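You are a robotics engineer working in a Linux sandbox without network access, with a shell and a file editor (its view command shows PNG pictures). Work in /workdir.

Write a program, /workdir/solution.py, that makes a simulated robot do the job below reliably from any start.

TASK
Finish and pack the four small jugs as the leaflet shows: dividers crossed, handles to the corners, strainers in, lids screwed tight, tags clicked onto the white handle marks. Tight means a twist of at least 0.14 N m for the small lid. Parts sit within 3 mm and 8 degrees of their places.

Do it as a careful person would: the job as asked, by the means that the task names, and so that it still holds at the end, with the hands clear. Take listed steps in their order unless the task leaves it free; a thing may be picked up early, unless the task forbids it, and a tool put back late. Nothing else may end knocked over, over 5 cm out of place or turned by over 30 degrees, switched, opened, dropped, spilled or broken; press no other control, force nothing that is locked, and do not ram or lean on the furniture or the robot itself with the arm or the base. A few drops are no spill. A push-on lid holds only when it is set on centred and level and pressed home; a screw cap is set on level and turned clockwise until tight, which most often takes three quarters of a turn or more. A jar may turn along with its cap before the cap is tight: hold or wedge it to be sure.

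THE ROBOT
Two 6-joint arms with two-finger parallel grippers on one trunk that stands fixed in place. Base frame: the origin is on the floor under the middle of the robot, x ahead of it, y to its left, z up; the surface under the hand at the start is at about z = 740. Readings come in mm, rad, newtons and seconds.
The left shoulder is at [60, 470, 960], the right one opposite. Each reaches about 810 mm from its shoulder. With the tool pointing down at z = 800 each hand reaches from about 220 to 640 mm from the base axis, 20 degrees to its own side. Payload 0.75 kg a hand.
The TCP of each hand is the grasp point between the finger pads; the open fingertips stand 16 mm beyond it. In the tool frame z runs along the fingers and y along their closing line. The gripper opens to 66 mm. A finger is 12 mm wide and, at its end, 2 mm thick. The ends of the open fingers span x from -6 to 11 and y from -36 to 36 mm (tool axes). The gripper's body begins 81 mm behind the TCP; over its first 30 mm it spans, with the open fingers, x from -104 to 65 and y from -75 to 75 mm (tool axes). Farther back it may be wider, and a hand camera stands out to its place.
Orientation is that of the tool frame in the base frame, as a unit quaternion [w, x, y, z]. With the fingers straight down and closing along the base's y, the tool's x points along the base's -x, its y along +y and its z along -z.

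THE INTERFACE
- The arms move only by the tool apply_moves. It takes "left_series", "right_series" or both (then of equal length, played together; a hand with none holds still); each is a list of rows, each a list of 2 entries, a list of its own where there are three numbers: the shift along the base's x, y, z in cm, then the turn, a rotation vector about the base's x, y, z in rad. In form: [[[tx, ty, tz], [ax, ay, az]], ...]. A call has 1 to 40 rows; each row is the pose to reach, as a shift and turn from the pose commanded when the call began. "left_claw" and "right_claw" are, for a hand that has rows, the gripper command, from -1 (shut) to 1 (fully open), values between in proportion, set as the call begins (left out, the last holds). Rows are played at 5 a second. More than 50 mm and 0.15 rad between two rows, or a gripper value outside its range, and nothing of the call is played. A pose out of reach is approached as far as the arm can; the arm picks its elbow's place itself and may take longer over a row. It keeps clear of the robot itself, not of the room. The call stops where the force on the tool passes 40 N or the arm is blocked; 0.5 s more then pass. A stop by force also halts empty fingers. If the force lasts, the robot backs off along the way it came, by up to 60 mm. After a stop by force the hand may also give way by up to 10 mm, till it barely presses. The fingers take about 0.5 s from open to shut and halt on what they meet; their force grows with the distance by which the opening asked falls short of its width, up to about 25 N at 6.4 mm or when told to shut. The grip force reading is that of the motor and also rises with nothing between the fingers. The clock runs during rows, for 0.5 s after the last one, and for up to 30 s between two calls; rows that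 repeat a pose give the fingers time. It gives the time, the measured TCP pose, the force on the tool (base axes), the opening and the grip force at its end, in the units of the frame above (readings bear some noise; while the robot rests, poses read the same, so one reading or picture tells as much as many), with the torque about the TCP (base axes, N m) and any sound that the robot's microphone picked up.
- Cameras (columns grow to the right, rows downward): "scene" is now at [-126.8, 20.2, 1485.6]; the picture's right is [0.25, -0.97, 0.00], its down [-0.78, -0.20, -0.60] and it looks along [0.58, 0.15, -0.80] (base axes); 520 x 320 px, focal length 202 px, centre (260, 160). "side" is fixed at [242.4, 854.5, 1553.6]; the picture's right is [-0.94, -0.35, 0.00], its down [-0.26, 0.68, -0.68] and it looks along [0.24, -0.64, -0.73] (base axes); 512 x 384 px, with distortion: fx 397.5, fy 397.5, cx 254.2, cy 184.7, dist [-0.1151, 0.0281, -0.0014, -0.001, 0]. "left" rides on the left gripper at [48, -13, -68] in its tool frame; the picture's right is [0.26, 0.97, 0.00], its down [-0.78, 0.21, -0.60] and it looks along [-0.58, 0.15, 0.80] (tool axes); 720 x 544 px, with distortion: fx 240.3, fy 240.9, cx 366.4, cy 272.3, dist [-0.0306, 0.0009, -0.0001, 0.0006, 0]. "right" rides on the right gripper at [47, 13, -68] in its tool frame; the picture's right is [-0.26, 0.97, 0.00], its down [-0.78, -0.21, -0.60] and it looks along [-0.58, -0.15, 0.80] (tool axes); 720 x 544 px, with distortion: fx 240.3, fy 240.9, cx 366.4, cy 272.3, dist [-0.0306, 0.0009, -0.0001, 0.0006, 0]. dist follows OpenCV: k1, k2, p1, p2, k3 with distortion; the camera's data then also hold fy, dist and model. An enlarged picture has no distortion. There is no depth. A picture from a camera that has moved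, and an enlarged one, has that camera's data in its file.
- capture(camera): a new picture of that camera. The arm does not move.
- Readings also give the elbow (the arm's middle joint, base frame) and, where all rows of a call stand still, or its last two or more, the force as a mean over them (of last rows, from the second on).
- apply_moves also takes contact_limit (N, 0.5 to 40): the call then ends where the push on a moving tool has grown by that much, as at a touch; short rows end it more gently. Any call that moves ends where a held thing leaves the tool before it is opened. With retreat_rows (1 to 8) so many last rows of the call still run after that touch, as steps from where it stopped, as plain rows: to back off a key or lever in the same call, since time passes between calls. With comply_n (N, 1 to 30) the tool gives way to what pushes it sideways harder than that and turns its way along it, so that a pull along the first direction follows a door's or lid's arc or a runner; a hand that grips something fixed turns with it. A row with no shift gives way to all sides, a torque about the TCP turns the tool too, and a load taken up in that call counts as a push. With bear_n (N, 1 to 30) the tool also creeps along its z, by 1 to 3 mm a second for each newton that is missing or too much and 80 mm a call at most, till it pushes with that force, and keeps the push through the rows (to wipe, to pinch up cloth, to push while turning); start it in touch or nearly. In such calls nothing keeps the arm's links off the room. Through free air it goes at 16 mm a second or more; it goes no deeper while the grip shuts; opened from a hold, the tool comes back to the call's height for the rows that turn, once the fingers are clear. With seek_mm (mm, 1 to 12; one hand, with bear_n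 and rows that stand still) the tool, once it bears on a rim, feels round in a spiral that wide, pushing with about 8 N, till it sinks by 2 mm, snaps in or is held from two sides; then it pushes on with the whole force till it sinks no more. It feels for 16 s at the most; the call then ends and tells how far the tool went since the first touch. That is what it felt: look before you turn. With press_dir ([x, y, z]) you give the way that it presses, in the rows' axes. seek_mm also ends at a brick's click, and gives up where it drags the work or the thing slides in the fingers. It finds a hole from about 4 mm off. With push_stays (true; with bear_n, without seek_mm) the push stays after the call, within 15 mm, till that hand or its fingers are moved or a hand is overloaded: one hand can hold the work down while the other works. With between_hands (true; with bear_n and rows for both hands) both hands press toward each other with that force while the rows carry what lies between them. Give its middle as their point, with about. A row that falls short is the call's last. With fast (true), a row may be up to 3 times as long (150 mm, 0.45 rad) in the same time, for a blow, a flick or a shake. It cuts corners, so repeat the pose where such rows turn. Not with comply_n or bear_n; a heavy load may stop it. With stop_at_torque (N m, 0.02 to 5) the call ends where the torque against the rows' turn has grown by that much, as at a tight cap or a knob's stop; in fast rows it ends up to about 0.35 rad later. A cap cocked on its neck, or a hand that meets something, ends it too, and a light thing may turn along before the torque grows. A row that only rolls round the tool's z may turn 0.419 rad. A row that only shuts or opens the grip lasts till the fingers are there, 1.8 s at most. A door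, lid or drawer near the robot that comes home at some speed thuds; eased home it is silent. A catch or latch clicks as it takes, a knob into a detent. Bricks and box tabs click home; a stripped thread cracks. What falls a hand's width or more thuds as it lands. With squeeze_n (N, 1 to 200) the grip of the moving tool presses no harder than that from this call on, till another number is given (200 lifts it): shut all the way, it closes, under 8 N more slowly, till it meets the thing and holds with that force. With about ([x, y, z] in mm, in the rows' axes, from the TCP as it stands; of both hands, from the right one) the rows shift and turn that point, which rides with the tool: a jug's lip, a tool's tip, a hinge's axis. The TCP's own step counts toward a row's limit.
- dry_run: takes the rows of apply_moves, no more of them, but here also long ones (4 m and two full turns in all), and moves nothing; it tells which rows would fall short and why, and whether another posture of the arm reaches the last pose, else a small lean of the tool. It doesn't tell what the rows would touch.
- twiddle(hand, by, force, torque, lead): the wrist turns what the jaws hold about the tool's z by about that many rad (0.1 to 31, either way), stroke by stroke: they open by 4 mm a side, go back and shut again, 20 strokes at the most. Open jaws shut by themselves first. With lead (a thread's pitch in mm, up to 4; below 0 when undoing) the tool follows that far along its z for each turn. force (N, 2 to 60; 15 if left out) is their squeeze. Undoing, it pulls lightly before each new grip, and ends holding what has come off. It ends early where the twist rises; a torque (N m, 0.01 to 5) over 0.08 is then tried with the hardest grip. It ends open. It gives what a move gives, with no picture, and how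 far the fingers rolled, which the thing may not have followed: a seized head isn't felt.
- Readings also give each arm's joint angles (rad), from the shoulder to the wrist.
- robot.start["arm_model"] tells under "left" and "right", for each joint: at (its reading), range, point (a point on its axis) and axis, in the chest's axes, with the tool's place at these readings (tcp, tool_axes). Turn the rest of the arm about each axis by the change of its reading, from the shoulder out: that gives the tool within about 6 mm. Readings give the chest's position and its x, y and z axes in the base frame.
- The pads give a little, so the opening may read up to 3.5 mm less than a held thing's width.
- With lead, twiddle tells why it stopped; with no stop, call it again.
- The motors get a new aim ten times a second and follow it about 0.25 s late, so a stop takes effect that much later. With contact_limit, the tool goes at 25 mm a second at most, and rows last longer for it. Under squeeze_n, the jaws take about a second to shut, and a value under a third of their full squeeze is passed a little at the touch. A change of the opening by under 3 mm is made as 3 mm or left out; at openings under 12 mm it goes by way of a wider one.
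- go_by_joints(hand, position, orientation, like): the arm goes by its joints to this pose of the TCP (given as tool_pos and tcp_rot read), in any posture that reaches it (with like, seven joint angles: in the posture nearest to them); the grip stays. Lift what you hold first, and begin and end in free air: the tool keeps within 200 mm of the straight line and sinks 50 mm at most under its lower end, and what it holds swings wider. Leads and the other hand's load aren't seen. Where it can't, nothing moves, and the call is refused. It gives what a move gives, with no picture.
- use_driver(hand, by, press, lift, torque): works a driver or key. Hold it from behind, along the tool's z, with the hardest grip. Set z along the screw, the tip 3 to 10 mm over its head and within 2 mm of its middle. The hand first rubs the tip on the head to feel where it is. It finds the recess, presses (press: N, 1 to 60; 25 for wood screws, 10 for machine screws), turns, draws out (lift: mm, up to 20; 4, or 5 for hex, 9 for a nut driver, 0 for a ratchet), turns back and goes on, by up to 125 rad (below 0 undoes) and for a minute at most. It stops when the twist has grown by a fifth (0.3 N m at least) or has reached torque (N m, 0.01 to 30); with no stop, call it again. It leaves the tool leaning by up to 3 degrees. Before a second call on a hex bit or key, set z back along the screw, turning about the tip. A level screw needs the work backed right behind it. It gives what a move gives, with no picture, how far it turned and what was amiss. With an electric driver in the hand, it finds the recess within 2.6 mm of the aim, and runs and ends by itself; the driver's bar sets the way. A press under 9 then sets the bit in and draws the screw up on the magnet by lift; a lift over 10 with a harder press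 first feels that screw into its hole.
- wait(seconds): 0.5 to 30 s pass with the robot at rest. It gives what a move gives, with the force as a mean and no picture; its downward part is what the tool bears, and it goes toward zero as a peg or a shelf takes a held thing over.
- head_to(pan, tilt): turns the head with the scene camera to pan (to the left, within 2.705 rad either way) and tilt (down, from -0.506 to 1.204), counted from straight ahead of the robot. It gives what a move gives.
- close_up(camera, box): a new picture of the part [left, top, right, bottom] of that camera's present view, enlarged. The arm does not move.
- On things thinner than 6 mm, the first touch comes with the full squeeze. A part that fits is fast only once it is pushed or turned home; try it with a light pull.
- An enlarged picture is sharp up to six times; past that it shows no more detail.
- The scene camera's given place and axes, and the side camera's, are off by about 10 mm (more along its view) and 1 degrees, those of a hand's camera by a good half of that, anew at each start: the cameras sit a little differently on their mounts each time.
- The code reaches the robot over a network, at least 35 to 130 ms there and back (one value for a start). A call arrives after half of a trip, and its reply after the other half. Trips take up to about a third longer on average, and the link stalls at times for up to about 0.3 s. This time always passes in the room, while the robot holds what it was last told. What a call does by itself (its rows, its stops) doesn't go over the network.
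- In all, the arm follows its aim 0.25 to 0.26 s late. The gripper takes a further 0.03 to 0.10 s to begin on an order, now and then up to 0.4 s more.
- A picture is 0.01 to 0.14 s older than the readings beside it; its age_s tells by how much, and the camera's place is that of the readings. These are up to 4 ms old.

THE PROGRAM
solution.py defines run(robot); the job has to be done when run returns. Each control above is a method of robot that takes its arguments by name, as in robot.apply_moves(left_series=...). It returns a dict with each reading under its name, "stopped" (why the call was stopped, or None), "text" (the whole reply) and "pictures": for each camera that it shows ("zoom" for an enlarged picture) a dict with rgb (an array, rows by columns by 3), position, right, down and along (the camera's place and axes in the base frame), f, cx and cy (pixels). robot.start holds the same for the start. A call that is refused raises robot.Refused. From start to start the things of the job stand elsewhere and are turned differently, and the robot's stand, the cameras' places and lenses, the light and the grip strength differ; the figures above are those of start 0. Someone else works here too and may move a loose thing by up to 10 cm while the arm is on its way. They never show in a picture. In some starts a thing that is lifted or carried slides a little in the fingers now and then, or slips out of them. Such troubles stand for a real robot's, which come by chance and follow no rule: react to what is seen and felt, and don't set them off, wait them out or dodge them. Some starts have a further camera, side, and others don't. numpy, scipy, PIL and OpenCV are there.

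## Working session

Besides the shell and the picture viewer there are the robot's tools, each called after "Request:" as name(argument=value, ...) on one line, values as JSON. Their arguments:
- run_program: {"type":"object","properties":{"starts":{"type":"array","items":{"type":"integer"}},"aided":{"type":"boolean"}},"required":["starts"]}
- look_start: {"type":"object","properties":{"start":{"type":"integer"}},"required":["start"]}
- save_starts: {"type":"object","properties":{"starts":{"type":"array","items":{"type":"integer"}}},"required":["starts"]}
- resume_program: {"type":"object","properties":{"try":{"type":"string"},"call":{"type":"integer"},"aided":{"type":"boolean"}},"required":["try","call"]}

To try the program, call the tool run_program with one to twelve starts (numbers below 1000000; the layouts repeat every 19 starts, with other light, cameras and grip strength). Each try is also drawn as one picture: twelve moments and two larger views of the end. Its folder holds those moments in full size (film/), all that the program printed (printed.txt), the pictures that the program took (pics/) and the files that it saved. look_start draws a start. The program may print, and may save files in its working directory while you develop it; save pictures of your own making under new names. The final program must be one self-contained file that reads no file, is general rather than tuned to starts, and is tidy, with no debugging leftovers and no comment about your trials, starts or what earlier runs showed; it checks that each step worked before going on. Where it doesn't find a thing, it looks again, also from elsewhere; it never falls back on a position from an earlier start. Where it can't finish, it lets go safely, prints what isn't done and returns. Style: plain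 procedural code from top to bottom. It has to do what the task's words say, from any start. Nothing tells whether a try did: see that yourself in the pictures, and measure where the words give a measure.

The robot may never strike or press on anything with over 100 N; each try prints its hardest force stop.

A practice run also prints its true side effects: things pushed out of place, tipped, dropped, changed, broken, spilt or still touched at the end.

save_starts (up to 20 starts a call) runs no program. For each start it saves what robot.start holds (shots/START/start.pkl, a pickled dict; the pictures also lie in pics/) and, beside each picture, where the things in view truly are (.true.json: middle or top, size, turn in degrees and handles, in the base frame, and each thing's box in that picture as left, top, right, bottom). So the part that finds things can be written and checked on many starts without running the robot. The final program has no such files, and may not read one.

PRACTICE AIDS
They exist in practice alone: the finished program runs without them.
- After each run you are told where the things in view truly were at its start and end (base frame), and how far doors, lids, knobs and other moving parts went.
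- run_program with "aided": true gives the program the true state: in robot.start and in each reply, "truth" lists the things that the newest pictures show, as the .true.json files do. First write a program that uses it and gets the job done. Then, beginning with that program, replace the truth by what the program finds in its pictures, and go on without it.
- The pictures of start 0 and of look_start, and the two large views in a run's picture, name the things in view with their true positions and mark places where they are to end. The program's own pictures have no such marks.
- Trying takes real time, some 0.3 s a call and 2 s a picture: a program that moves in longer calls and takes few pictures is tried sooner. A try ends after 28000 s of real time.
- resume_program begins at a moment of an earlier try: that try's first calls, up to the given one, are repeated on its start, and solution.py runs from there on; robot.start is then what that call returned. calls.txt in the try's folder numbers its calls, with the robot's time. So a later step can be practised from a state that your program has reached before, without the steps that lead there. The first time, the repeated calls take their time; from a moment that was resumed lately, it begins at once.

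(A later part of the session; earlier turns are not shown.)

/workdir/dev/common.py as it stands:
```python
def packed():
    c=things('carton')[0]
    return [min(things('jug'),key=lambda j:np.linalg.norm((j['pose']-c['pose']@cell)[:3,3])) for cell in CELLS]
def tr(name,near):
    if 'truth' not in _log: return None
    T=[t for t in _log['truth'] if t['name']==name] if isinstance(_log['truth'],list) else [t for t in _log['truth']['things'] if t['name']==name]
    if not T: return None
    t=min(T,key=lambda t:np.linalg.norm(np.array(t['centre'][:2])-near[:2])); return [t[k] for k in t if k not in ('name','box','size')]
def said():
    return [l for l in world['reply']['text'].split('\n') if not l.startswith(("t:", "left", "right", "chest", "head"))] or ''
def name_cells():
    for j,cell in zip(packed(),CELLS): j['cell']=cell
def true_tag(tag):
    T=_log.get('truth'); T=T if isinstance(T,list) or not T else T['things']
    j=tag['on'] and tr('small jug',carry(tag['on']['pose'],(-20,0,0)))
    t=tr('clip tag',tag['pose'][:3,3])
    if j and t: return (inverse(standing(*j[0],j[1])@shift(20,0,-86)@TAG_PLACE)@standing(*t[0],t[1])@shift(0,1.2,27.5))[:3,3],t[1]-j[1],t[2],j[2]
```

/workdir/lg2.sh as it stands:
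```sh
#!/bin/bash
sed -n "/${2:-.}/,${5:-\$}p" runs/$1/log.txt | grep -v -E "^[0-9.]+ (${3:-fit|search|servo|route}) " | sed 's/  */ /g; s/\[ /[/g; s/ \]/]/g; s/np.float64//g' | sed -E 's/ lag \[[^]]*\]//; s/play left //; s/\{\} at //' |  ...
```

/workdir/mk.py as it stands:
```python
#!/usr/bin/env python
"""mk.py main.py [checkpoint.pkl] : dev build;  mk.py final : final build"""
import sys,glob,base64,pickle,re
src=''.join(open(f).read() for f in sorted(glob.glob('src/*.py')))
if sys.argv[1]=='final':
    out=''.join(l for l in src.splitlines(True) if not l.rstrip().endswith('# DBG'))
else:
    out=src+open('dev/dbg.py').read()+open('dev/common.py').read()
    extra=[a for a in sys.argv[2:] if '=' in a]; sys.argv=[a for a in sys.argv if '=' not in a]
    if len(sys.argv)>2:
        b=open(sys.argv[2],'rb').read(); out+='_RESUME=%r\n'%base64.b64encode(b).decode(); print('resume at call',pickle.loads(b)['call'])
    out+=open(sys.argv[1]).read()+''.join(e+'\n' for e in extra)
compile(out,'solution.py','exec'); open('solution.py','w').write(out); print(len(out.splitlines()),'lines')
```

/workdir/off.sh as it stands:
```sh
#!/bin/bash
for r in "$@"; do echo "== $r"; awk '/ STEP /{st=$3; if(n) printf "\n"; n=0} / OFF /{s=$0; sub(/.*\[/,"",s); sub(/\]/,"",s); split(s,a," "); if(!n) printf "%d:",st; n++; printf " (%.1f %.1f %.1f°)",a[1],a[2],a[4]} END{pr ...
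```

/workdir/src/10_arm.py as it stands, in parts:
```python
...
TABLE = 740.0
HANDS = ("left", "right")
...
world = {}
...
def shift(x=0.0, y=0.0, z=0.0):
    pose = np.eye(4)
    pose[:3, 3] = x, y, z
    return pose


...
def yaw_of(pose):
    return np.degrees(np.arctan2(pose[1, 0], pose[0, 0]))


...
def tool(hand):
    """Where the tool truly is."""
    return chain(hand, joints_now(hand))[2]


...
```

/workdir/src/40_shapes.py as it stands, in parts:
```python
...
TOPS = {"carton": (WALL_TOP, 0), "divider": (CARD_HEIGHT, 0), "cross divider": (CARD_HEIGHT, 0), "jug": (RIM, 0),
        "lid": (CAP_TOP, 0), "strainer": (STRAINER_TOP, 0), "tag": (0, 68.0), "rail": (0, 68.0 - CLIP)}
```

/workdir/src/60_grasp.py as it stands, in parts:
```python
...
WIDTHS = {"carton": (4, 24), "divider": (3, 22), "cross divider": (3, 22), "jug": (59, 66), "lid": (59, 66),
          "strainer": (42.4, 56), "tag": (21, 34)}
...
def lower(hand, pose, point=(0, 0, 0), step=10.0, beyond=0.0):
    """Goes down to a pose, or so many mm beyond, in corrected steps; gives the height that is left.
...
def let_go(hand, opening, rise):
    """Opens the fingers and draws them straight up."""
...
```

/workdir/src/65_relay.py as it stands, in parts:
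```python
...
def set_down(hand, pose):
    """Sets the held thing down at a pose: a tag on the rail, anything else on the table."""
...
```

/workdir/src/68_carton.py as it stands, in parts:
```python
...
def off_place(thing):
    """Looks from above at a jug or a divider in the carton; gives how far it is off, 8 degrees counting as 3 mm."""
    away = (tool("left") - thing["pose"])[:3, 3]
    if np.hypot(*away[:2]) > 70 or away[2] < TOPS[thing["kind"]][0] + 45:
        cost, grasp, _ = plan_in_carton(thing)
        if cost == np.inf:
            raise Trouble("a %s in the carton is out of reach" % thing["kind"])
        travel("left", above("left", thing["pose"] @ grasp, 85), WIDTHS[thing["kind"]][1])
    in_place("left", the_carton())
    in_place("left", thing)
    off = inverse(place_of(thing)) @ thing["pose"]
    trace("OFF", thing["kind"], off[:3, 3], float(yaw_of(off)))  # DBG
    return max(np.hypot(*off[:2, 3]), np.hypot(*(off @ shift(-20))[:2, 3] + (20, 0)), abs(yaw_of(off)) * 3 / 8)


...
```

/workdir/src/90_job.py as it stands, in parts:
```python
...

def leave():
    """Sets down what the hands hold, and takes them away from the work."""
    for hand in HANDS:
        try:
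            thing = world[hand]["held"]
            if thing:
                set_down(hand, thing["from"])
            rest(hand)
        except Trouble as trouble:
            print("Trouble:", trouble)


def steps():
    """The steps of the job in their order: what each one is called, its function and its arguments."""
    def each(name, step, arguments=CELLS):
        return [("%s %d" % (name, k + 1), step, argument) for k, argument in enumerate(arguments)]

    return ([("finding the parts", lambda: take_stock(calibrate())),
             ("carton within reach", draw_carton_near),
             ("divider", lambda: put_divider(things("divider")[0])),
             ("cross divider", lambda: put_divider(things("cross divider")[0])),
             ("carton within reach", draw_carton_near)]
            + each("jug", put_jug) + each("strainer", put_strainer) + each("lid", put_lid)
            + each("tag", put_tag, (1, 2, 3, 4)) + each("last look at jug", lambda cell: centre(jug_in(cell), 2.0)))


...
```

View /tmp/m.png

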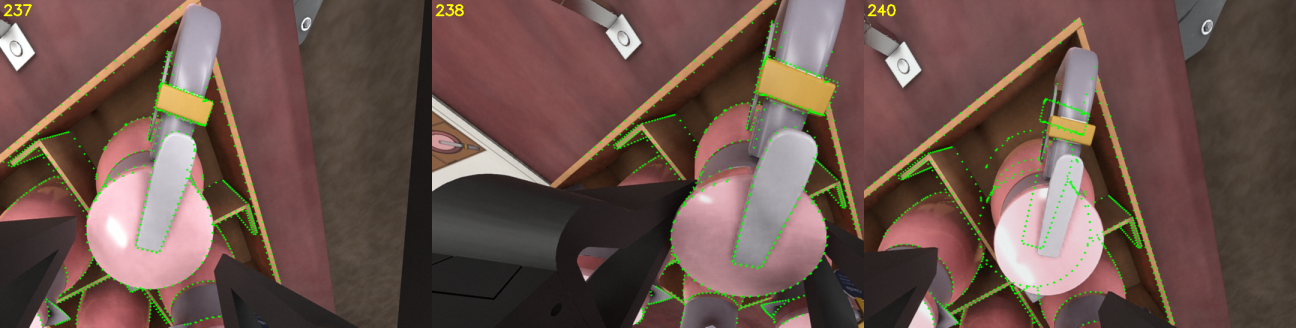

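```bash
cd /workdir && for d in runs/05[0-6]_*; do n=$(grep -c PULLED $d/log.txt 2>/dev/null); if [ "$n" != "0" ]; then echo $d; grep -E "match carton|PULLED" $d/log.txt | awk '/PULLED/{print "   ",prev; print "   ",$0} NR==1{print "   ",$0} {prev=$0}' | cut -c1-110; fi; done; cat src/76_lids.py src/50_calibrate.py src/45_find.py
```

```text
runs/050_start1
    95.7 match carton [475.53 209.52 741.91] 0.01 0.06 by [-0.27  0.23 -0.03 -0.02 -0.05 -0.01] found 0.98 0.9
    110.8 match carton [467.62 218.29 741.94] -0.22 0.06 by [ 0.1  -0.29  0.24 -0.01 -0.06 -0.14] found 0.97 0
    110.8 PULLED [ 0.82 -1.73 -0.01  0.    0.   -0.24] -8.67
runs/050_start14
    152.1 match carton [501.81 203.35 743.1 ] -1.04 0.15 by [-0.29 -1.05  0.42  0.03 -0.15  0.  ] found 1.00 1
    167.5 match carton [466.9  218.97 742.97] -0.70 0.09 by [-0.37  0.82  0.06  0.02 -0.09  0.28] found 1.00 1
    167.5 PULLED [0.51 1.57 0.29 0.   0.   0.35] -9.77
runs/050_start16
    151.9 match carton [481.98 215.14 740.66] -2.37 0.07 by [ 0.16 -0.44  0.32 -0.07  0.02 -0.06] found 0.90 0
    166.5 match carton [471.07 223.14 740.58] -1.97 0.09 by [-0.08 -0.18  0.05 -0.08  0.05  0.17] found 0.86 0
    166.5 PULLED [ 1.38  0.56  0.23 -0.   -0.    0.34] -8.96
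runs/050_start2
    94.9 match carton [501.03 187.95 738.78] -2.90 0.01 by [-0.12 -0.19  0.04  0.01  0.01 -0.14] found 1.00 1.
    109.9 match carton [478.55 225.42 738.8 ] -2.74 0.00 by [-0.09  0.63  0.06  0.   -0.    0.14] found 1.00 1
    109.9 PULLED [-0.6  -0.83  0.06  0.    0.    0.02] -4.17
runs/050_start9
    95.0 match carton [471.84 206.03 744.08] -1.56 0.51 by [-0.03 -0.36  0.24  0.17 -0.48  0.06] found 0.92 0.
    109.9 match carton [459.41 207.78 743.48] -1.55 0.55 by [ 0.11  1.03 -0.6   0.2  -0.51  0.29] found 0.95 0
    109.9 PULLED [ 1.34 -1.04 -0.36 -0.   -0.    0.07] -9.87
runs/053_start1
    95.7 match carton [476.06 209.48 741.82] 0.02 0.08 by [ 0.28  0.3   0.03 -0.   -0.07  0.01] found 0.99 0.9
    110.1 match carton [467.14 219.   741.91] 0.09 0.08 by [ 0.62  0.42  0.3  -0.   -0.08  0.16] found 0.98 0.
    110.1 PULLED [ 0.36 -0.9   0.13 -0.    0.    0.08] -9.38
runs/053_start14
    154.2 match carton [501.98 203.5  743.01] -1.05 0.12 by [-0.06 -0.92  0.2   0.02 -0.12  0.01] found 1.00 1
    169.8 match carton [466.56 217.12 742.93] -1.15 0.11 by [-0.53  0.47  0.11  0.02 -0.11  0.1 ] found 1.00 1
    169.8 PULLED [ 0.22 -0.29  0.12 -0.    0.   -0.09] -9.16
runs/053_start16
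    154.8 match carton [482.11 214.82 740.59] -2.36 0.04 by [ 0.12 -0.87  0.36 -0.04  0.01 -0.18] found 0.84 0
    169.4 match carton [471.59 223.52 740.29] -1.83 0.09 by [-1.07 -0.13 -0.18 -0.08  0.04 -0.06] found 0.85 0
    169.4 PULLED [ 1.71  0.84  0.07 -0.   -0.    0.35] -8.69
runs/053_start2
    94.9 match carton [500.89 187.92 738.85] -2.86 0.04 by [-0.29  0.05 -0.45 -0.04  0.01  0.01] found 1.00 1.
    110.6 match carton [479.06 224.62 739.43] -3.08 0.17 by [ 0.26  0.44  0.58 -0.17 -0.02  0.05] found 1.00 1
    110.6 PULLED [-0.12 -1.35  0.13 -0.   -0.   -0.21] -3.43
runs/053_start9
    95.1 match carton [471.25 205.34 744.72] -1.58 0.23 by [-0.51 -1.02  0.7   0.09 -0.21  0.08] found 0.89 0.
    109.3 match carton [459.37 207.43 744.62] -1.95 0.16 by [-0.57  0.75 -0.53  0.08 -0.13  0.06] found 0.87 0
    109.3 PULLED [ 1.4  -1.35  0.6   0.    0.   -0.29] -9.82
runs/055_start19
    100.2 match carton [488.06 191.77 742.76] -1.00 0.06 by [-0.13 -0.29 -0.07 -0.   -0.06  0.02] found 1.00 1
    115.8 match carton [461.42 210.16 742.52] -0.71 0.07 by [ 0.2   0.74 -0.07 -0.01 -0.07 -0.09] found 1.00 1
    115.8 PULLED [ 1.81  1.61 -0.31  0.    0.    0.31] -9.37
runs/055_start21
    99.2 match carton [500.49 188.76 738.8 ] -2.75 0.18 by [-0.29 -0.01 -0.42 -0.18 -0.   -0.05] found 1.00 1.
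    115.2 match carton [479.54 223.55 739.34] -2.74 0.13 by [ 0.52 -0.08  0.51 -0.13 -0.    0.08] found 0.98 0
    115.2 PULLED [ 0.27 -2.46  0.12  0.   -0.   -0.04] -2.33
    132.7 match carton [479.62 227.36 739.42] -2.18 0.05 by [ 1.28  0.42  0.18 -0.03  0.04  0.1 ] found 0.97 0
    132.7 PULLED [ 4.08 -3.12  0.08  0.    0.    0.55] -4.12
runs/055_start23
    96.9 match carton [477.59 220.94 741.92] -0.32 0.18 by [ 0.02  0.11 -0.15  0.09 -0.16  0.01] found 0.99 0.
    111.5 match carton [471.46 224.52 741.88] -0.45 0.20 by [ 0.47  0.33  0.07  0.1  -0.17  0.11] found 0.97 0
    111.5 PULLED [ 0.81 -0.31 -0.19  0.    0.   -0.12] -8.93


# ---------------------------------------------------------------- lids

THREAD_START, THREAD_TURN = 163.0, 360.0    # the lid's height as its thread takes, and the turn from there
THREAD_END = 159.5
SNUG, TIGHT = 0.17, 0.34                    # N m as read; the wrist's friction adds up to 0.05


def wrist(hand):
    return np.degrees(read_joints(hand)[5])


def roll(degrees, step, aside=(0, 0), **options):
    """Turns the left tool clockwise about its own axis; gives the angle by which it went."""
    aim, count, before = shift(*aside) @ world["left"]["aim"], int(np.ceil(degrees / step)), wrist("left")
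    play("left", [aim @ turn("z", degrees * k / count) for k in range(1, count + 1)], **options)
    return wrist("left") - before


def twist_felt():
    return world["reply"]["left_moment"][2]


def set_lid_on(jug):
    """Sets a lid level into a jug's mouth, turned so that its lever will end over the handle."""
    def posed(z):
        return jug["pose"] @ standing(0, 0, z, THREAD_TURN)

    def upright_and_wound_back(grasp):
        wound = np.degrees(joints_for("left", posed(THREAD_START) @ grasp)[5])
        return np.inf if tilt_of(grasp) > 1 else max(0, wound) / 60

    lid, _ = fetch("lid", lambda: [posed(THREAD_START + 8)], 12, upright_and_wound_back)
    for _ in range(4):
        hover("left", lambda: posed(RIM + 18), jug)
        foot = lid["grasp"][:3, 3]
        settle("left", holding("left", posed(RIM + 7)), 0.8, foot)
        left = lower("left", holding("left", posed(THREAD_START)), foot, 6, 5)
        trace("LEFT", float(left), between(posed(THREAD_START), lid["pose"]))  # DBG
        if left < 4:
            lid["on"], lid["turned"] = jug, 0.0
            return
        go("left", above("left", tool("left"), 12), 5)
    raise Trouble("a lid does not go into its jug")


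def release_lid(lid):
    """Lets go of a lid that sits in its jug; the jug may have gone along with it."""
    jug, held = lid["on"], lid["pose"]
    along = max(0, lid["turned"] - THREAD_TURN)
    relocate(jug, standing(*held[:2, 3], jug["pose"][2, 3], yaw_of(jug["pose"]) - along))
    lid["turned"] -= along
    lid["pose"] = standing(*carry(jug["pose"], (0, 0, THREAD_START - lid["turned"] / 120)), yaw_of(held))
    let_go("left", 66, 58)


def regrip(lid):
    """Takes a lid that sits in its jug anew, upright and with the wrist wound back."""
    def plan():
        upright = [grasp for grasp, _ in grasps("lid") if tilt_of(grasp) < 1]
        return 0, min(upright, key=lambda grasp: wrapped(np.degrees(joints_for("left", lid["pose"] @ grasp)[5]) - 15)), None

    if holder(lid):
        release_lid(lid)
    pick("left", lid, plan)


def tighten(lid):
    """Screws a lid down till it stops.

    The hand presses on it and keeps to the jug's place; at the end the jug's handle is wedged in the carton's corner.
    """
    axis, lead = place_of(lid["on"])[:2, 3], np.zeros(2)

    def steer():
        before = lead.copy()
        lead[:] = np.clip(lead + 0.5 * (axis - tool("left")[:2, 3]), -7, 7)
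        return lead - before

    def press(newtons):
        steer()
        bear("left", pointing((*(axis + lead), tool("left")[2, 3]), yaw_of(tool("left")) + 180), -newtons * UP)

    fresh = holder(lid) and np.hypot(*lid["grasp"][:2, 3]) < 2 and tilt_of(lid["grasp"]) < 2
    firm, stop_at, snug_at = False, -np.inf, np.inf
    for _ in range(90):
        ahead = THREAD_TURN - lid["turned"]
        if not fresh or wrist("left") > 160 or (ahead < 200 and wrist("left") + ahead > 140 and not firm):
            regrip(lid)
            fresh, firm, lead[:] = True, False, 0
        if ahead > 30 and twist_felt() < SNUG:
            press(7)
            lid["turned"] += roll(min(60, ahead - 25, 166 - wrist("left")), 8, stop_at_torque=0.2)
            firm = False
        else:
            if not firm:
                press(10)
            lid["turned"] += roll(4, 2) if twist_felt() < SNUG else roll(2, 2, steer())
            firm = True
        trace("TURN", float(lid["turned"]), "twist", float(twist_felt()), "Fz", float(force("left")[2]), lid["pose"][:2, 3] - axis, lead)  # DBG
        snug_at = min(snug_at, lid["turned"]) if twist_felt() > SNUG else np.inf
        if twist_felt() > TIGHT or (lid["turned"] > snug_at + 20 and twist_felt() > SNUG + 0.04):
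            if lid["turned"] > THREAD_TURN - 8 or lid["turned"] < stop_at + 10:
                return
            stop_at, fresh = lid["turned"], False
    raise Trouble("a lid does not get tight")


def put_lid(cell):
    jug = jug_in(cell)
    if part_of(jug, "lid") is None:
        draw_carton_near()
        set_lid_on(jug)
    lid = part_of(jug, "lid")
    if not lid.get("tight"):
        tighten(lid)
        release_lid(lid)
        in_place("left", lid)
        seen = lid["pose"]
        jug["pose"] = standing(*seen[:2, 3], jug["pose"][2, 3], yaw_of(jug["pose"]))
        in_place("left", jug)
        trace("RESULT", between(jug["pose"], seen), "jug", between(place_of(jug), jug["pose"]))  # DBG
        short = wrapped(yaw_of(seen) - yaw_of(jug["pose"]))
        if short > 5:
            lid["turned"] = THREAD_TURN - short
            raise Trouble("a lid is not screwed home")
        lid["pose"], lid["tight"] = jug["pose"] @ standing(0, 0, THREAD_END, np.clip(short - np.clip(short, -1.5, 1.5), -3, 3)), True
    centre(jug, 2.2)


# ---------------------------------------------------------------- calibration

# Places of the tool (x, y, z, yaw, lean, toward) from which the hand cameras see the table from many sides.
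SURVEY = {"left": ((380, 40, 1015, -32, 18, -139), (372, 0, 1000, -26, 25, -98), (420, 200, 1000, 40, 20, 0),
                   (550, 165, 985, 14, 12, -22), (540, 227, 992, -93, 19, 53), (384, 208, 1047, -81, 28, 8),
                   (460, 450, 1000, -22, 24, -90), (524, 495, 1000, -33, 23, -53), (420, 540, 1060, 5, 5, 0)),
          "right": ((331, -132, 944, 41, 6, -22), (411, -73, 941, 79, 11, 13), (506, -135, 922, 8, 29, 121),
                    (521, -153, 905, 72, 17, -38), (510, -284, 1012, 61, 27, 55), (390, -172, 1028, -2, 18, -43))}
REST = {"left": pointing((260, 520, 1080), 0), "right": pointing((250, -440, 1020), 0)}


def adjust_mount(hand, views):
    """Sets a hand camera's mount so that the fingers are where its pictures show them."""
    fingers, arm = {"kind": "fingers", "pose": np.eye(4)}, world[hand]
    for reach, step in ((18, 1.5), (1.5, 0.5)):
        own = [dict(view, pose=arm["mount"]) for view in views]
        grid = np.arange(-reach, reach + 0.1, step)
        shifts = np.array(list(itertools.product(grid, grid, grid)))
        total = sum(scores(view, fingers, np.eye(4), shifts, 1.6 * step) for view in own)
        arm["mount"] = shift(*-shifts[total.argmax()]) @ arm["mount"]
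    nudge, information, found = fit([dict(view, pose=arm["mount"]) for view in views], fingers, (3, 3, 3, 0.5, 0.5, 0.5), 1.5)
    if found < 0.4:
        raise Trouble("the %s camera does not show its fingers" % hand)
    arm["mount"] = inverse(twist(nudge)) @ arm["mount"]
    return information / len(views)


def calibrate():
    """Measures how the joints' readings and the hand cameras' mounts are off."""
    views, known = [], {}
    for hand in HANDS:
        follow(hand, arc(hand, tool(hand), REST[hand]))
    for hand in HANDS:
        for k, place in enumerate(SURVEY[hand]):
            follow(hand, arc(hand, tool(hand), pointing(place[:3], *place[3:])), claw=-0.1 if k % 3 == 1 else 1.0)
            views.append(look(hand))
        follow(hand, arc(hand, tool(hand), REST[hand]), claw=1.0)
        views.append(look(hand))
        known[hand] = adjust_mount(hand, [view for view in views if view["camera"] == hand])
    errors, fitting = adjust_arms(views, known)
    if fitting < 200:
        raise Trouble("the hand cameras show too little to measure the arms")
    for hand, error in zip(HANDS, errors):
        world[hand]["zero"] = np.radians(error[:6])
        world[hand]["mount"] = twist(error[6:]) @ world[hand]["mount"]
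        trace("mount", hand, between(world[hand]["given mount"], world[hand]["mount"]))  # DBG
    for view in views:
        hand = view["camera"]
        view["tools"][hand] = chain(hand, view["joints"] + world[hand]["zero"])[2]
        view["pose"] = view["tools"][hand] @ world[hand]["mount"]
    return views


# ---------------------------------------------------------------- finding things

def top_outline(kind):
    """The level edges at the top of a thing."""
    rows = OUTLINES[kind](1000 * UP)
    rows = rows[(np.abs(rows[:, 2] - TOPS[kind][0]) < 6) & (np.abs(rows[:, 5]) < 0.3)]
    return rows[::len(rows) // 90 + 1]


def edge_maps(view, colours, grid, blur):
    """Over a level grid, how well the picture shows an edge of each pair of colours that faces each of 16 ways."""
    pixels = project(view, grid)
    right, down = slopes_at(view, pixels, blur)
    by_x, by_y = (np.nan_to_num(np.gradient(pixels, axis=axis)).astype(np.float32) for axis in (0, 1))
    both = np.einsum("ijk,ijk->ij", right, right) + np.einsum("ijk,ijk->ij", down, down) + 1e-5
    maps = np.zeros((len(colours), 16, *both.shape), np.float32)
    for way, (x, y, _) in enumerate(radial(np.arange(8) * 22.5).astype(np.float32)):
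        along = unit(x * by_y - y * by_x)
        step = right * along[..., 1:] - down * along[..., :1]
        size = np.sqrt(np.einsum("ijk,ijk->ij", step, step))
        strength = (size ** 2 / both) ** 2 * size / (size + 0.12)
        for k, pair in enumerate(colours.astype(np.float32)):
            first, second = step @ pair[:3] / (size + 1e-4), step @ pair[3:] / (size + 1e-4)
            maps[k, way] = strength * np.clip(5 * np.maximum(first, second) - 0.5, 0, 1)
            maps[k, way + 8] = strength * np.clip(-5 * np.minimum(first, second) - 0.5, 0, 1)
    return maps


def candidates(views, kind, z, low, high, yaws, step=2.0):
    """Poses of a kind with its origin at a height, inside an area, best first with their scores."""
    rows = top_outline(kind)
    border = int(np.linalg.norm(rows[:, :2], axis=1).max() / step) + 2
    xs, ys = (np.arange(a - border * step, b + border * step, step) for a, b in zip(low, high))
    grid = np.stack(np.meshgrid(xs, ys, [z + TOPS[kind][0]], indexing="ij"), -1)[:, :, 0]
    colours, which = np.unique(rows[:, 9:], axis=0, return_inverse=True)
    total, weight = 0.0, np.full(grid.shape[:2], 0.3, np.float32)
    for view in views:
        coarse = grid[::3, ::3].reshape(-1, 3)
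        shown = in_sight(view, {"kind": kind}, shift(z=-999), coarse).reshape(grid[::3, ::3].shape[:2])
        shown = cv2.resize(shown.astype(np.float32), None, fx=3, fy=3)[:len(xs), :len(ys)]
        if shown.mean() > 0.08:
            away = np.linalg.norm(grid - view["pose"][:3, 3], axis=-1)
            trust = shown * np.minimum(1, (view["focus"][0] / away) ** 2).astype(np.float32)
            blur = max(0.8, round(0.4 * step * view["focus"][0] / away[shown > 0].min()))
            total = total + trust * edge_maps(view, colours, grid, blur)
            weight += trust
    if np.ndim(total) == 0:
        return []
    total /= weight
    best = np.zeros((2, len(xs) - 2 * border, len(ys) - 2 * border), np.float32)
    for yaw in yaws:
        placed = moved(turn("z", yaw), rows)
        across = np.cross(placed[:, 3:6], UP)
        across *= np.sign((across * placed[:, 6:9]).sum(1, keepdims=True))
        ways = np.round(np.degrees(np.arctan2(across[:, 1], across[:, 0])) / 22.5).astype(int) % 16
        score = np.zeros_like(best[0])
        for colour, way, (i, j) in zip(which.ravel(), ways, np.round(placed[:, :2] / step).astype(int) + border):
            score += total[colour, way, i:i + score.shape[0], j:j + score.shape[1]]
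        best[1][score > best[0]] = yaw
        best[0] = np.maximum(best[0], score)
    found = []
    for _ in range(8):
        i, j = np.unravel_index(best[0].argmax(), best[0].shape)
        found.append((standing(xs[i + border], ys[j + border], z, best[1, i, j]), best[0, i, j] / len(rows)))
        cv2.circle(best[0], (int(j), int(i)), int(min(border, 40 / step)), 0, -1)
    return found
```

```bash
cd /workdir && python - <<'E'
p='src/90_job.py'; s=open(p).read()
i=s.index('def leave():'); j=s.index('def steps():')
s=s[:i]+'''def put_back(hand):
    if world[hand]["held"]:
        set_down(hand, world[hand]["held"]["from"])


def put_below(hand):
    thing = world[hand]["held"]
    if thing:
        lower(hand, shift(z=TABLE + TOPS[thing["kind"]][1] - thing["pose"][2, 3]) @ tool(hand))
        let_go(hand, WIDTHS[thing["kind"]][1], 60)


def leave():
    """Sets down what the hands hold, where it came from or else on what is below, and takes them away from the work."""
    for hand, step in itertools.product(HANDS, (put_back, put_below, rest)):
        try:
            step(hand)
        except (Trouble, world["robot"].Refused) as trouble:
            print("Trouble:", trouble)


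'''+s[j:]
open(p,'w').write(s)
p='src/68_carton.py'; s=open(p).read()
s=s.replace('''    return max(np.hypot(*off[:2, 3]), np.hypot(*(off @ shift(-20))[:2, 3] + (20, 0)), abs(yaw_of(off)) * 3 / 8)''','''    return max(np.hypot(*off[:2, 3]), np.hypot(*(off @ shift(-20))[:2, 3] + (20, 0)), off[2, 3] - 3, abs(yaw_of(off)) * 3 / 8)''')
open(p,'w').write(s)
E
python mk.py dev/full.py '_LIMIT=9000'
```

```text
2344 lines
```

Request:
run_program(starts=[38,40,46,56,29,30,31,32], aided=true)

```text
start 38: the program ran to its end; ended at 1859 s after 1327 calls; force stops 0; side effects: none; picture: runs/058_start38/film.png
truly, at the start (base frame, mm): display carton middle [489.0, 194.0, 790.0], turned -90.0 degrees; card divider middle [535.0, -90.0, 785.0], turned -90.0 degrees; card divider middle [618.0, -72.0, 785.0], turned -99.0 degrees; small jug middle [383.0, 412.0, 826.0], turned -2.0 degrees; tea strainer middle [404.0, 26.0, 767.0], turned -86.0 degrees; small jug middle [354.0, 533.0, 826.0], turned -5.0 degrees; tea strainer middle [407.0, -57.0, 767.0], turned -103.0 degrees; small jug middle [566.0, 418.0, 826.0], turned 19.0 degrees; tea strainer middle [411.0, -131.0, 767.0], turned -92.0 degrees; small jug middle [632.0, 583.0, 826.0], turned -9.0 degrees; tea strainer middle [515.0, -258.0, 767.0], turned -88.0 degrees; small lid middle [311.0, 36.0, 756.0], turned 38.0 degrees; clip tag middle [460.0, -14.0, 780.0], turned -90.0 degrees; small lid middle [311.0, -52.0, 756.0], turned 32.0 degrees; clip tag middle [460.0, -68.0, 780.0], turned -90.0 degrees; small lid middle [312.0, -141.0, 756.0], turned 43.0 degrees
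truly, at the end (base frame, mm): display carton middle [459.0, 216.0, 790.0], turned -91.0 degrees; card divider middle [457.0, 218.0, 789.0], turned -89.0 degrees; card divider middle [458.0, 218.0, 789.0], turned -1.0 degrees; small jug middle [391.0, 150.0, 830.0], turned 44.0 degrees; small jug middle [527.0, 283.0, 830.0], turned -137.0 degrees; tea strainer middle [511.0, 270.0, 876.0], turned -178.0 degrees; small jug middle [526.0, 147.0, 830.0], turned 134.0 degrees; tea strainer middle [405.0, 164.0, 876.0], turned 10.0 degrees; small jug middle [391.0, 285.0, 830.0], turned -45.0 degrees; tea strainer middle [405.0, 272.0, 876.0], turned -105.0 degrees; small lid middle [518.0, 274.0, 920.0], turned -136.0 degrees; clip tag middle [368.0, 128.0, 889.0], turned 43.0 degrees; small lid middle [517.0, 156.0, 920.0], turned 134.0 degrees; clip tag middle [551.0, 305.0, 889.0], turned -137.0 degrees; small lid middle [401.0, 159.0, 920.0], turned 44.0 degrees; clip tag middle [369.0, 308.0, 889.0], turned -46.0 degrees
done 1855

start 40: the program ran to its end; ended at 1636 s after 1109 calls; force stops 0; side effects: none; picture: runs/058_start40/film.png
truly, at the start (base frame, mm): display carton middle [505.0, 190.0, 790.0], turned -92.0 degrees; card divider middle [526.0, -91.0, 785.0], turned -87.0 degrees; card divider middle [630.0, -89.0, 785.0], turned -91.0 degrees; small jug middle [359.0, 419.0, 826.0], turned 8.0 degrees; tea strainer middle [315.0, 152.0, 767.0], turned -55.0 degrees; small jug middle [355.0, 577.0, 826.0], turned 2.0 degrees; tea strainer middle [398.0, -61.0, 767.0], turned -93.0 degrees; small jug middle [577.0, 440.0, 826.0], turned -13.0 degrees; tea strainer middle [397.0, -140.0, 767.0], turned -92.0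 degrees; small jug middle [595.0, 585.0, 826.0], turned -12.0 degrees; tea strainer middle [397.0, -211.0, 767.0], turned -90.0 degrees; small lid middle [311.0, 36.0, 756.0], turned 38.0 degrees; clip tag middle [460.0, -14.0, 780.0], turned -90.0 degrees; small lid middle [311.0, -52.0, 756.0], turned 32.0 degrees; clip tag middle [460.0, -68.0, 780.0], turned -90.0 degrees; small lid middle [312.0, -141.0, 756.0], turned 43.0 degrees
truly, at the end (base frame, mm): display carton middle [475.0, 240.0, 790.0], turned -92.0 degrees; card divider middle [476.0, 241.0, 789.0], turned -92.0 degrees; card divider middle [476.0, 241.0, 789.0], turned -2.0 degrees; small jug middle [404.0, 174.0, 830.0], turned 44.0 degrees; tea strainer middle [531.0, 291.0, 876.0], turned -132.0 degrees; small jug middle [539.0, 169.0, 830.0], turned 132.0 degrees; tea strainer middle [525.0, 186.0, 876.0], turned -50.0 degrees; small jug middle [545.0, 306.0, 830.0], turned -137.0 degrees; tea strainer middle [420.0, 188.0, 876.0], turned -80.0 degrees; small jug middle [411.0, 311.0, 830.0], turned -51.0 degrees; tea strainer middle [423.0, 296.0, 876.0], turned -126.0 degrees; small lid middle [530.0, 179.0, 920.0], turned 132.0 degrees; clip tag middle [392.0, 336.0, 889.0], turned -53.0 degrees; small lid middle [536.0, 297.0, 920.0], turned -137.0 degrees; clip tag middle [569.0, 328.0, 889.0], turned -137.0 degrees; small lid middle [414.0, 183.0, 920.0], turned 45.0 degrees
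done 1632

start 46: the program ran to its end; ended at 1636 s after 1125 calls; force stops 0; side effects: none; picture: runs/058_start46/film.png
truly, at the start (base frame, mm): display carton middle [460.0, 210.0, 790.0], turned -90.0 degrees; card divider middle [523.0, -109.0, 785.0], turned -89.0 degrees; card divider middle [600.0, -90.0, 785.0], turned -90.0 degrees; small jug middle [354.0, 425.0, 826.0], turned 0.0 degrees; tea strainer middle [398.0, 13.0, 767.0], turned -86.0 degrees; small jug middle [353.0, 601.0, 826.0], turned 32.0 degrees; tea strainer middle [399.0, -70.0, 767.0], turned -83.0 degrees; small jug middle [557.0, 422.0, 826.0], turned 12.0 degrees; tea strainer middle [397.0, -134.0, 767.0], turned -90.0 degrees; small jug middle [611.0, 566.0, 826.0], turned -22.0 degrees; tea strainer middle [407.0, -213.0, 767.0], turned -82.0 degrees; small lid middle [311.0, 36.0, 756.0], turned 38.0 degrees; clip tag middle [460.0, -14.0, 780.0], turned -90.0 degrees; small lid middle [311.0, -52.0, 756.0], turned 32.0 degrees; clip tag middle [460.0, -68.0, 780.0], turned -90.0 degrees; small lid middle [312.0, -141.0, 756.0], turned 43.0 degrees
truly, at the end (base frame, mm): display carton middle [454.0, 217.0, 790.0], turned -90.0 degrees; card divider middle [455.0, 218.0, 789.0], turned -90.0 degrees; card divider middle [454.0, 218.0, 789.0], turned 0.0 degrees; small jug middle [385.0, 150.0, 830.0], turned 45.0 degrees; tea strainer middle [508.0, 166.0, 876.0], turned -45.0 degrees; small jug middle [520.0, 150.0, 830.0], turned 130.0 degrees; tea strainer middle [509.0, 270.0, 876.0], turned -128.0 degrees; small jug middle [523.0, 285.0, 830.0], turned -135.0 degrees; tea strainer middle [400.0, 164.0, 876.0], turned 45.0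 degrees; small jug middle [386.0, 286.0, 830.0], turned -45.0 degrees; tea strainer middle [399.0, 271.0, 876.0], turned -127.0 degrees; small lid middle [513.0, 276.0, 920.0], turned -134.0 degrees; clip tag middle [363.0, 128.0, 889.0], turned 45.0 degrees; small lid middle [512.0, 161.0, 920.0], turned 134.0 degrees; clip tag middle [364.0, 308.0, 889.0], turned -45.0 degrees; small lid middle [394.0, 159.0, 920.0], turned 46.0 degrees
done 1631

start 56: the program ran to its end; ended at 1731 s after 1206 calls; force stops 0; side effects: none; picture: runs/058_start56/film.png
truly, at the start (base frame, mm): display carton middle [500.0, 217.0, 790.0], turned -90.0 degrees; card divider middle [529.0, -49.0, 785.0], turned -88.0 degrees; card divider middle [600.0, -90.0, 785.0], turned -90.0 degrees; small jug middle [342.0, 422.0, 826.0], turned -10.0 degrees; tea strainer middle [334.0, 134.0, 767.0], turned -91.0 degrees; small jug middle [370.0, 574.0, 826.0], turned 1.0 degrees; tea strainer middle [410.0, -40.0, 767.0], turned -94.0 degrees; small jug middle [603.0, 430.0, 826.0], turned -11.0 degrees; tea strainer middle [407.0, -146.0, 767.0], turned -85.0 degrees; small jug middle [658.0, 567.0, 826.0], turned -10.0 degrees; tea strainer middle [408.0, -240.0, 767.0], turned -88.0 degrees; small lid middle [311.0, 36.0, 756.0], turned 38.0 degrees; clip tag middle [460.0, -14.0, 780.0], turned -90.0 degrees; small lid middle [311.0, -52.0, 756.0], turned 32.0 degrees; clip tag middle [460.0, -68.0, 780.0], turned -90.0 degrees; small lid middle [312.0, -141.0, 756.0], turned 43.0 degrees
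truly, at the end (base frame, mm): display carton middle [487.0, 246.0, 790.0], turned -90.0 degrees; card divider middle [487.0, 246.0, 789.0], turned -90.0 degrees; card divider middle [487.0, 246.0, 789.0], turned 0.0 degrees; small jug middle [554.0, 314.0, 830.0], turned -137.0 degrees; tea strainer middle [540.0, 301.0, 876.0], turned 163.0 degrees; small jug middle [555.0, 178.0, 830.0], turned 135.0 degrees; tea strainer middle [540.0, 192.0, 876.0], turned -51.0 degrees; small jug middle [419.0, 177.0, 830.0], turned 46.0 degrees; tea strainer middle [434.0, 191.0, 876.0], turned 81.0 degrees; small jug middle [419.0, 315.0, 830.0], turned -46.0 degrees; tea strainer middle [432.0, 300.0, 876.0], turned -104.0 degrees; small lid middle [546.0, 187.0, 920.0], turned 135.0 degrees; clip tag middle [397.0, 338.0, 889.0], turned -45.0 degrees; small lid middle [545.0, 306.0, 920.0], turned -136.0 degrees; clip tag middle [397.0, 154.0, 889.0], turned 44.0 degrees; small lid middle [428.0, 187.0, 920.0], turned 46.0 degrees
done 1727

start 29: the program ran to its end; ended at 392 s after 231 calls; force stops 0; side effects: none; picture: runs/058_start29/film.png
truly, at the start (base frame, mm): 
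truly, at the end (base frame, mm): display carton middle [475.0, 238.0, 790.0], turned -85.0 degrees; card divider middle [473.0, 235.0, 863.0], turned 6.0 degrees; card divider middle [493.0, 240.0, 792.0], turned -85.0 degrees; small jug middle [381.0, 424.0, 826.0], turned -10.0 degrees; tea strainer middle [403.0, 10.0, 767.0], turned -83.0 degrees; small jug middle [376.0, 562.0, 826.0], turned 6.0 degrees; tea strainer middle [409.0, -57.0, 767.0], turned -94.0 degrees; small jug middle [549.0, 443.0, 826.0], turned 1.0 degrees; tea strainer middle [402.0, -127.0, 767.0], turned -83.0 degrees; small jug middle [590.0, 582.0, 826.0], turned 5.0 degrees; tea strainer middle [410.0, -200.0, 767.0], turned -96.0 degrees; small lid middle [311.0, 36.0, 756.0], turned 38.0 degrees; clip tag middle [460.0, -14.0, 780.0], turned -90.0 degrees; small lid middle [311.0, -52.0, 756.0], turned 32.0 degrees; clip tag middle [460.0, -68.0, 780.0], turned -90.0 degrees; small lid middle [312.0, -141.0, 756.0], turned 43.0 degrees
Trouble: the right hand finds no free way
Trouble: the cross divider is not in the hand
Trouble: the cross divider is not in the hand
Trouble: the cross divider is not in the hand
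STOPPED at 3 cross divider three tries have failed
Trouble: the left hand finds no free way

start 30: the program ran to its end; ended at 1595 s after 1101 calls; force stops 0; side effects: none; picture: runs/058_start30/film.png
truly, at the start (base frame, mm): 
truly, at the end (base frame, mm): display carton middle [440.0, 254.0, 790.0], turned -90.0 degrees; card divider middle [440.0, 254.0, 789.0], turned -90.0 degrees; card divider middle [441.0, 255.0, 789.0], turned 0.0 degrees; small jug middle [372.0, 322.0, 830.0], turned -46.0 degrees; tea strainer middle [492.0, 202.0, 876.0], turned 102.0 degrees; small jug middle [507.0, 323.0, 830.0], turned -134.0 degrees; tea strainer middle [493.0, 308.0, 876.0], turned -134.0 degrees; small jug middle [370.0, 186.0, 830.0], turned 44.0 degrees; tea strainer middle [386.0, 199.0, 876.0], turned -12.0 degrees; small jug middle [508.0, 187.0, 830.0], turned 135.0 degrees; tea strainer middle [386.0, 307.0, 876.0], turned -14.0 degrees; small lid middle [498.0, 196.0, 920.0], turned 135.0 degrees; clip tag middle [347.0, 165.0, 889.0], turned 43.0 degrees; small lid middle [498.0, 314.0, 920.0], turned -133.0 degrees; clip tag middle [350.0, 345.0, 889.0], turned -45.0 degrees; small lid middle [380.0, 195.0, 920.0], turned 44.0 degrees
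done 1591

start 31: the program ran to its end; ended at 1756 s after 1154 calls; force stops 0; side effects: none; picture: runs/058_start31/film.png
truly, at the start (base frame, mm): 
truly, at the end (base frame, mm): display carton middle [463.0, 235.0, 790.0], turned -87.0 degrees; card divider middle [463.0, 235.0, 789.0], turned -88.0 degrees; card divider middle [463.0, 236.0, 789.0], turned 3.0 degrees; small jug middle [397.0, 163.0, 830.0], turned 48.0 degrees; tea strainer middle [518.0, 183.0, 876.0], turned -135.0 degrees; small jug middle [534.0, 169.0, 830.0], turned 138.0 degrees; tea strainer middle [513.0, 293.0, 876.0], turned -162.0 degrees; small jug middle [528.0, 308.0, 830.0], turned -133.0 degrees; tea strainer middle [410.0, 179.0, 876.0], turned 46.0 degrees; small jug middle [393.0, 299.0, 830.0], turned -43.0 degrees; tea strainer middle [407.0, 285.0, 876.0], turned 41.0 degrees; small lid middle [525.0, 178.0, 920.0], turned 138.0 degrees; clip tag middle [376.0, 139.0, 889.0], turned 47.0 degrees; small lid middle [519.0, 298.0, 920.0], turned -133.0 degrees; clip tag middle [558.0, 148.0, 889.0], turned 138.0 degrees; small lid middle [406.0, 173.0, 920.0], turned 49.0 degrees
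done 1751

start 32: the program ran to its end; ended at 1629 s after 1107 calls; force stops 0; side effects: none; picture: runs/058_start32/film.png
truly, at the start (base frame, mm): 
truly, at the end (base frame, mm): display carton middle [450.0, 215.0, 790.0], turned -90.0 degrees; card divider middle [450.0, 215.0, 789.0], turned -91.0 degrees; card divider middle [451.0, 215.0, 789.0], turned 0.0 degrees; small jug middle [383.0, 284.0, 830.0], turned -45.0 degrees; tea strainer middle [504.0, 162.0, 876.0], turned -110.0 degrees; small jug middle [517.0, 147.0, 830.0], turned 134.0 degrees; tea strainer middle [503.0, 267.0, 876.0], turned -139.0 degrees; small jug middle [381.0, 147.0, 830.0], turned 45.0 degrees; tea strainer middle [395.0, 162.0, 876.0], turned 55.0 degrees; small jug middle [518.0, 280.0, 830.0], turned -140.0 degrees; tea strainer middle [397.0, 270.0, 876.0], turned 47.0 degrees; small lid middle [508.0, 272.0, 920.0], turned -140.0 degrees; clip tag middle [543.0, 301.0, 889.0], turned -141.0 degrees; small lid middle [508.0, 156.0, 920.0], turned 134.0 degrees; clip tag middle [360.0, 306.0, 889.0], turned -45.0 degrees; small lid middle [390.0, 157.0, 920.0], turned 44.0 degrees
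done 1624
```

```bash
cd /workdir; ./off.sh 058_start38 058_start32 058_start40| cut -c1-900; ./lg2.sh 058_start29 'STEP 2 ' 'fit|search|servo|route|play' 170 | head -90
```

```text
== 058_start38
2: (1.4 -0.1 0.3°)|3: (1.5 1.9 0.4°)|5: (0.4 -0.5 0.6°)|6: (-0.0 -0.9 0.1°)|7: (-0.1 1.1 -0.2°)|8: (-1.4 -0.3 0.0°)|13: (5.0 -6.6 -12.8°) (1.8 -0.1 -0.3°)|14: (2.8 -3.7 -6.8°) (1.4 -2.3 0.2°) (2.3 -13.4 -7.4°) (0.5 -0.9 -0.2°)|15: (2.5 1.6 -2.3°) (1.4 -1.2 -0.3°)|16: (0.9 -2.6 -6.5°) (-1.2 -0.8 0.8°)|21: (1.6 2.1 -2.1°) (0.5 -0.2 0.0°)|22: (0.8 -1.4 -1.2°)|23: (1.4 -0.9 -0.5°)|24: (-0.9 -0.6 1.0°)|
== 058_start32
2: (-0.6 2.2 -0.2°)|3: (1.2 1.8 0.6°)|5: (-0.1 0.4 0.3°)|6: (-0.2 -0.5 -0.0°)|7: (0.8 1.2 -0.2°)|8: (-0.6 1.2 0.2°)|13: (2.5 -0.8 -5.2°) (-0.6 -1.2 -0.0°)|14: (1.2 -1.4 -4.9°)|15: (1.9 1.7 -1.8°) (1.2 0.7 0.2°)|16: (1.3 -5.9 -8.8°) (0.0 1.4 0.2°)|21: (1.1 -0.8 -0.6°)|22: (1.2 -1.0 -4.8°)|23: (0.9 1.5 -0.9°) (0.2 0.9 -0.2°)|24: (-0.8 1.3 1.2°)|
== 058_start40
2: (1.2 0.3 0.2°)|3: (1.5 1.4 -0.1°)|5: (0.3 0.2 0.2°)|6: (0.3 -0.3 0.2°)|7: (0.5 -0.1 -0.3°)|8: (0.1 0.2 -0.2°)|13: (4.2 -0.9 -7.8°) (-0.2 -0.5 -0.5°)|14: (1.8 -3.9 -7.7°) (0.2 -0.2 -0.1°)|15: (2.5 3.5 -0.3°) (0.0 -0.7 0.3°)|16: (-0.4 -1.4 -4.2°)|21: (0.9 -0.2 -0.1°)|22: (0.5 -0.9 0.2°)|23: (-0.5 -1.1 1.7°)|24: (0.8 -0.3 -3.6°)|
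115.5 STEP 2 divider real 266 cpu 58 MB 470
115.5 PICK right divider 7.87 [102.39 0. 84.9] lean 16.00 yaw 180.00
120.2 view 21 right
120.2 match divider [621.67 -125.28 739.37] -92.80 0.00 by [0.12 -0.24 0.14 -0. 0. 0.14] found 0.75 0.75
121.9 view 22 right
121.9 match divider [621.55 -125.3 739.51] -92.85 0.00 by [-0.12 -0.02 0.14 -0. 0. -0.05] found 0.89 0.89
131.5 AT divider [-0.82 0.81 -1.32 -0.05 0.12 0.02]
134.7 TROUBLE the right hand finds no free way
145.1 view 23 right
145.1 hold divider pose [336.59 22.94 878.25] -89.97 tilt 2.36 found 0.96
145.1 PICK left divider 0.93 [-31.43 0. 86.] lean 0.00 yaw -0.00
153.0 view 24 left
153.0 match divider [335.58 21.54 878.47] -90.16 1.78 by [-0.83 -1.22 -0.24 0.48 -0.04 -0.17] found 0.65 0.65
154.8 view 25 left
154.8 match divider [335.61 20.71 878.81] -90.23 1.36 by [0.05 -0.78 -0.08 0.42 0.11 -0.06] found 0.65 0.65
161.3 AT divider [-0.49 0.57 -0.76 0.03 0.03 0.05]
174.1 view 26 left
174.1 hold divider pose [470.73 215.61 878.45] -85.30 tilt 5.89 found 0.68
174.1 view 27 left
174.1 match carton [467.49 221.86 739.85] 4.51 0.09 by [-0.55 -0.04 -0. 0.09 0.01 0.06] found 1.00 1.00
181.8 PAST -5.85
181.8 view 28 left
181.8 match carton [467.31 227.72 739.83] 4.29 0.10 by [0.27 0.02 -0.02 0.1 0.01 -0.22] found 1.00 1.00
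181.8 PAST -0.02
184.5 view 29 left
194.1 view 30 left
194.1 hold divider pose [468.96 228.41 744.76] -85.37 tilt 0.91 found 0.63
194.1 LEFT 0.93 [1.66 0.69 0.93 -0.9 -0.13 0.34]
200.8 view 31 left
200.8 match carton [467.75 229.68 739.77] 4.58 0.09 by [0.44 1.96 -0.06 0.09 0. 0.29] found 1.00 1.00
200.8 view 32 left
200.8 match divider [467.8 229.14 743.84] -85.73 0.05 by [-1.6 -1.24 0.07 -0.01 0.05 -0.65] found 0.62 0.62
200.8 OFF divider [0.54 0.01 0.07] -0.31
200.8 checkpoint s03 call 109
200.8 STEP 3 cross divider real 318 cpu 63 MB 470
200.8 PICK right cross divider 4.34 [118.5 -13.57 86.] lean 0.00 yaw -90.00
205.4 view 33 right
205.4 match cross divider [618.57 -172.89 739.71] -93.02 0.00 by [0. 0. 0. 0. 0. 0.] found 0.00 0.24
205.4 view 34 right
205.4 found cross divider (656 -286 0: 0.17) (536 -204 -89: 0.15) (628 -212 -91: 0.15) (626 -254 -91: 0.13) (630 -166 -90: 0.13)
208.9 view 35 right
208.9 match cross divider [618.57 -172.89 739.71] -93.02 0.00 by [0. 0. 0. 0. 0. 0.] found 0.00 0.11
208.9 view 36 right
208.9 found cross divider (513 -79 -90: 0.23) (631 -139 -1: 0.21) (513 -129 -90: 0.21) (513 -203 -90: 0.20) (751 -145 -4: 0.17)
208.9 view 37 right
208.9 match cross divider [513.57 -79.89 740.] -90.00 0.00 by [0. 0. 0. 0. 0. 0.] found 0.00 0.42
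208.9 view 38 right
208.9 match cross divider [631.57 -139.89 740.] -2.00 0.00 by [0. 0. 0. 0. 0. 0.] found 0.00 0.25
213.6 view 39 right
213.6 found cross divider (514 -132 -90: 0.30) (514 -204 -90: 0.29) (514 -84 -90: 0.24) (632 -148 179: 0.22) (514 -248 -90: 0.20)
213.6 view 40 right
213.6 match cross divider [514.24 -132.97 740.06] -90.06 0.13 by [-0.33 -0.08 0.06 -0. 0.13 -0.06] found 0.49 0.47
213.6 view 41 right
213.6 match cross divider [514.16 -202.89 740.03] -90.05 0.10 by [-0.41 2. 0.03 -0. 0.1 -0.05] found 0.66 0.66
213.6 PICK right cross divider 3.27 [101.42 0. 86.] lean 0.00 yaw 180.00
221.5 view 42 right
221.5 match cross divider [512.98 -205.4 740.2] -90.13 0.01 by [-1.18 -2.51 0.16 -0. -0.01 -0.08] found 0.49 0.46
223.3 view 43 right
223.3 match cross divider [513.22 -198.57 740.21] -90.18 0.01 by [0.24 6.83 0.02 -0. 0.01 -0.05] found 0.66 0.66
223.3 PICK right cross divider 3.27 [101.42 0. 86.] lean 0.00 yaw 180.00
225.3 view 44 right
225.3 match cross divider [513.66 -197.14 744.35] -90.17 0.02 by [0.44 1.43 4.13 -0. -0.02 0.01] found 0.60 0.60
227.3 view 45 right
227.3 match cross divider [513.84 -196.5 744.4] -90.16 0.01 by [0.18 0.64 0.05 -0. -0.01 0.01] found 0.68 0.68
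234.8 AT cross divider [-2.96 -0.63 -2.37 -0.06 0.47 -0.03]
242.8 view 46 right
242.8 hold cross divider pose [341.34 31.64 884.43] -89.69 tilt 0.45 found 0.83
242.8 PICK left cross divider 1.84 [-53.42 0. 86.] lean 0.00 yaw -0.00
246.2 view 47 left
246.2 match cross divider [341.12 32.39 884.85] -89.59 0.48 by [-0.09 0.08 0. 0.16 -0.54 0.07] found 0.64 0.62
248.0 view 48 left
248.0 match cross divider [341.5 29.79 884.68] -89.67 0.62 by [0.19 -2.92 -0.17 0.09 -0.12 -0.08] found 0.63 0.63
255.6 AT cross divider [-0.76 -0.23 -1.32 0.06 0.02 -0.]
280.0 view 49 left
280.0 view 50 right
280.0 hold cross divider pose [473.21 230.8 869.94] 4.47 tilt 4.21 found 0.51
280.0 view 51 left
280.0 match carton [467.76 229.5 739.83] 4.55 0.03 by [0.01 -0.18 0.06 -0. 0.03 -0.03] found 1.00 1.00
290.0 PAST -6.15
290.0 view 52 left
290.0 match carton [461.62 229.18 739.78] 4.50 0.03 by [-0.01 0.17 -0.06 -0. 0.03 -0.04] found 1.00 1.00
290.0 PAST -0.02
293.8 view 53 left
301.1 view 54 left
301.1 view 55 right
301.1 hold cross divider pose [462.03 230.43 766.47] 4.94 tilt 0.12 found 0.32
301.1 LEFT 22.50 [0.41 1.26 22.7 -0.12 0.01 0.44]
305.9 view 56 left
305.9 view 57 right
305.9 hold cross divider pose [463.7 229.89 766.78] 5.42 tilt 1.01 found 0.32
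```

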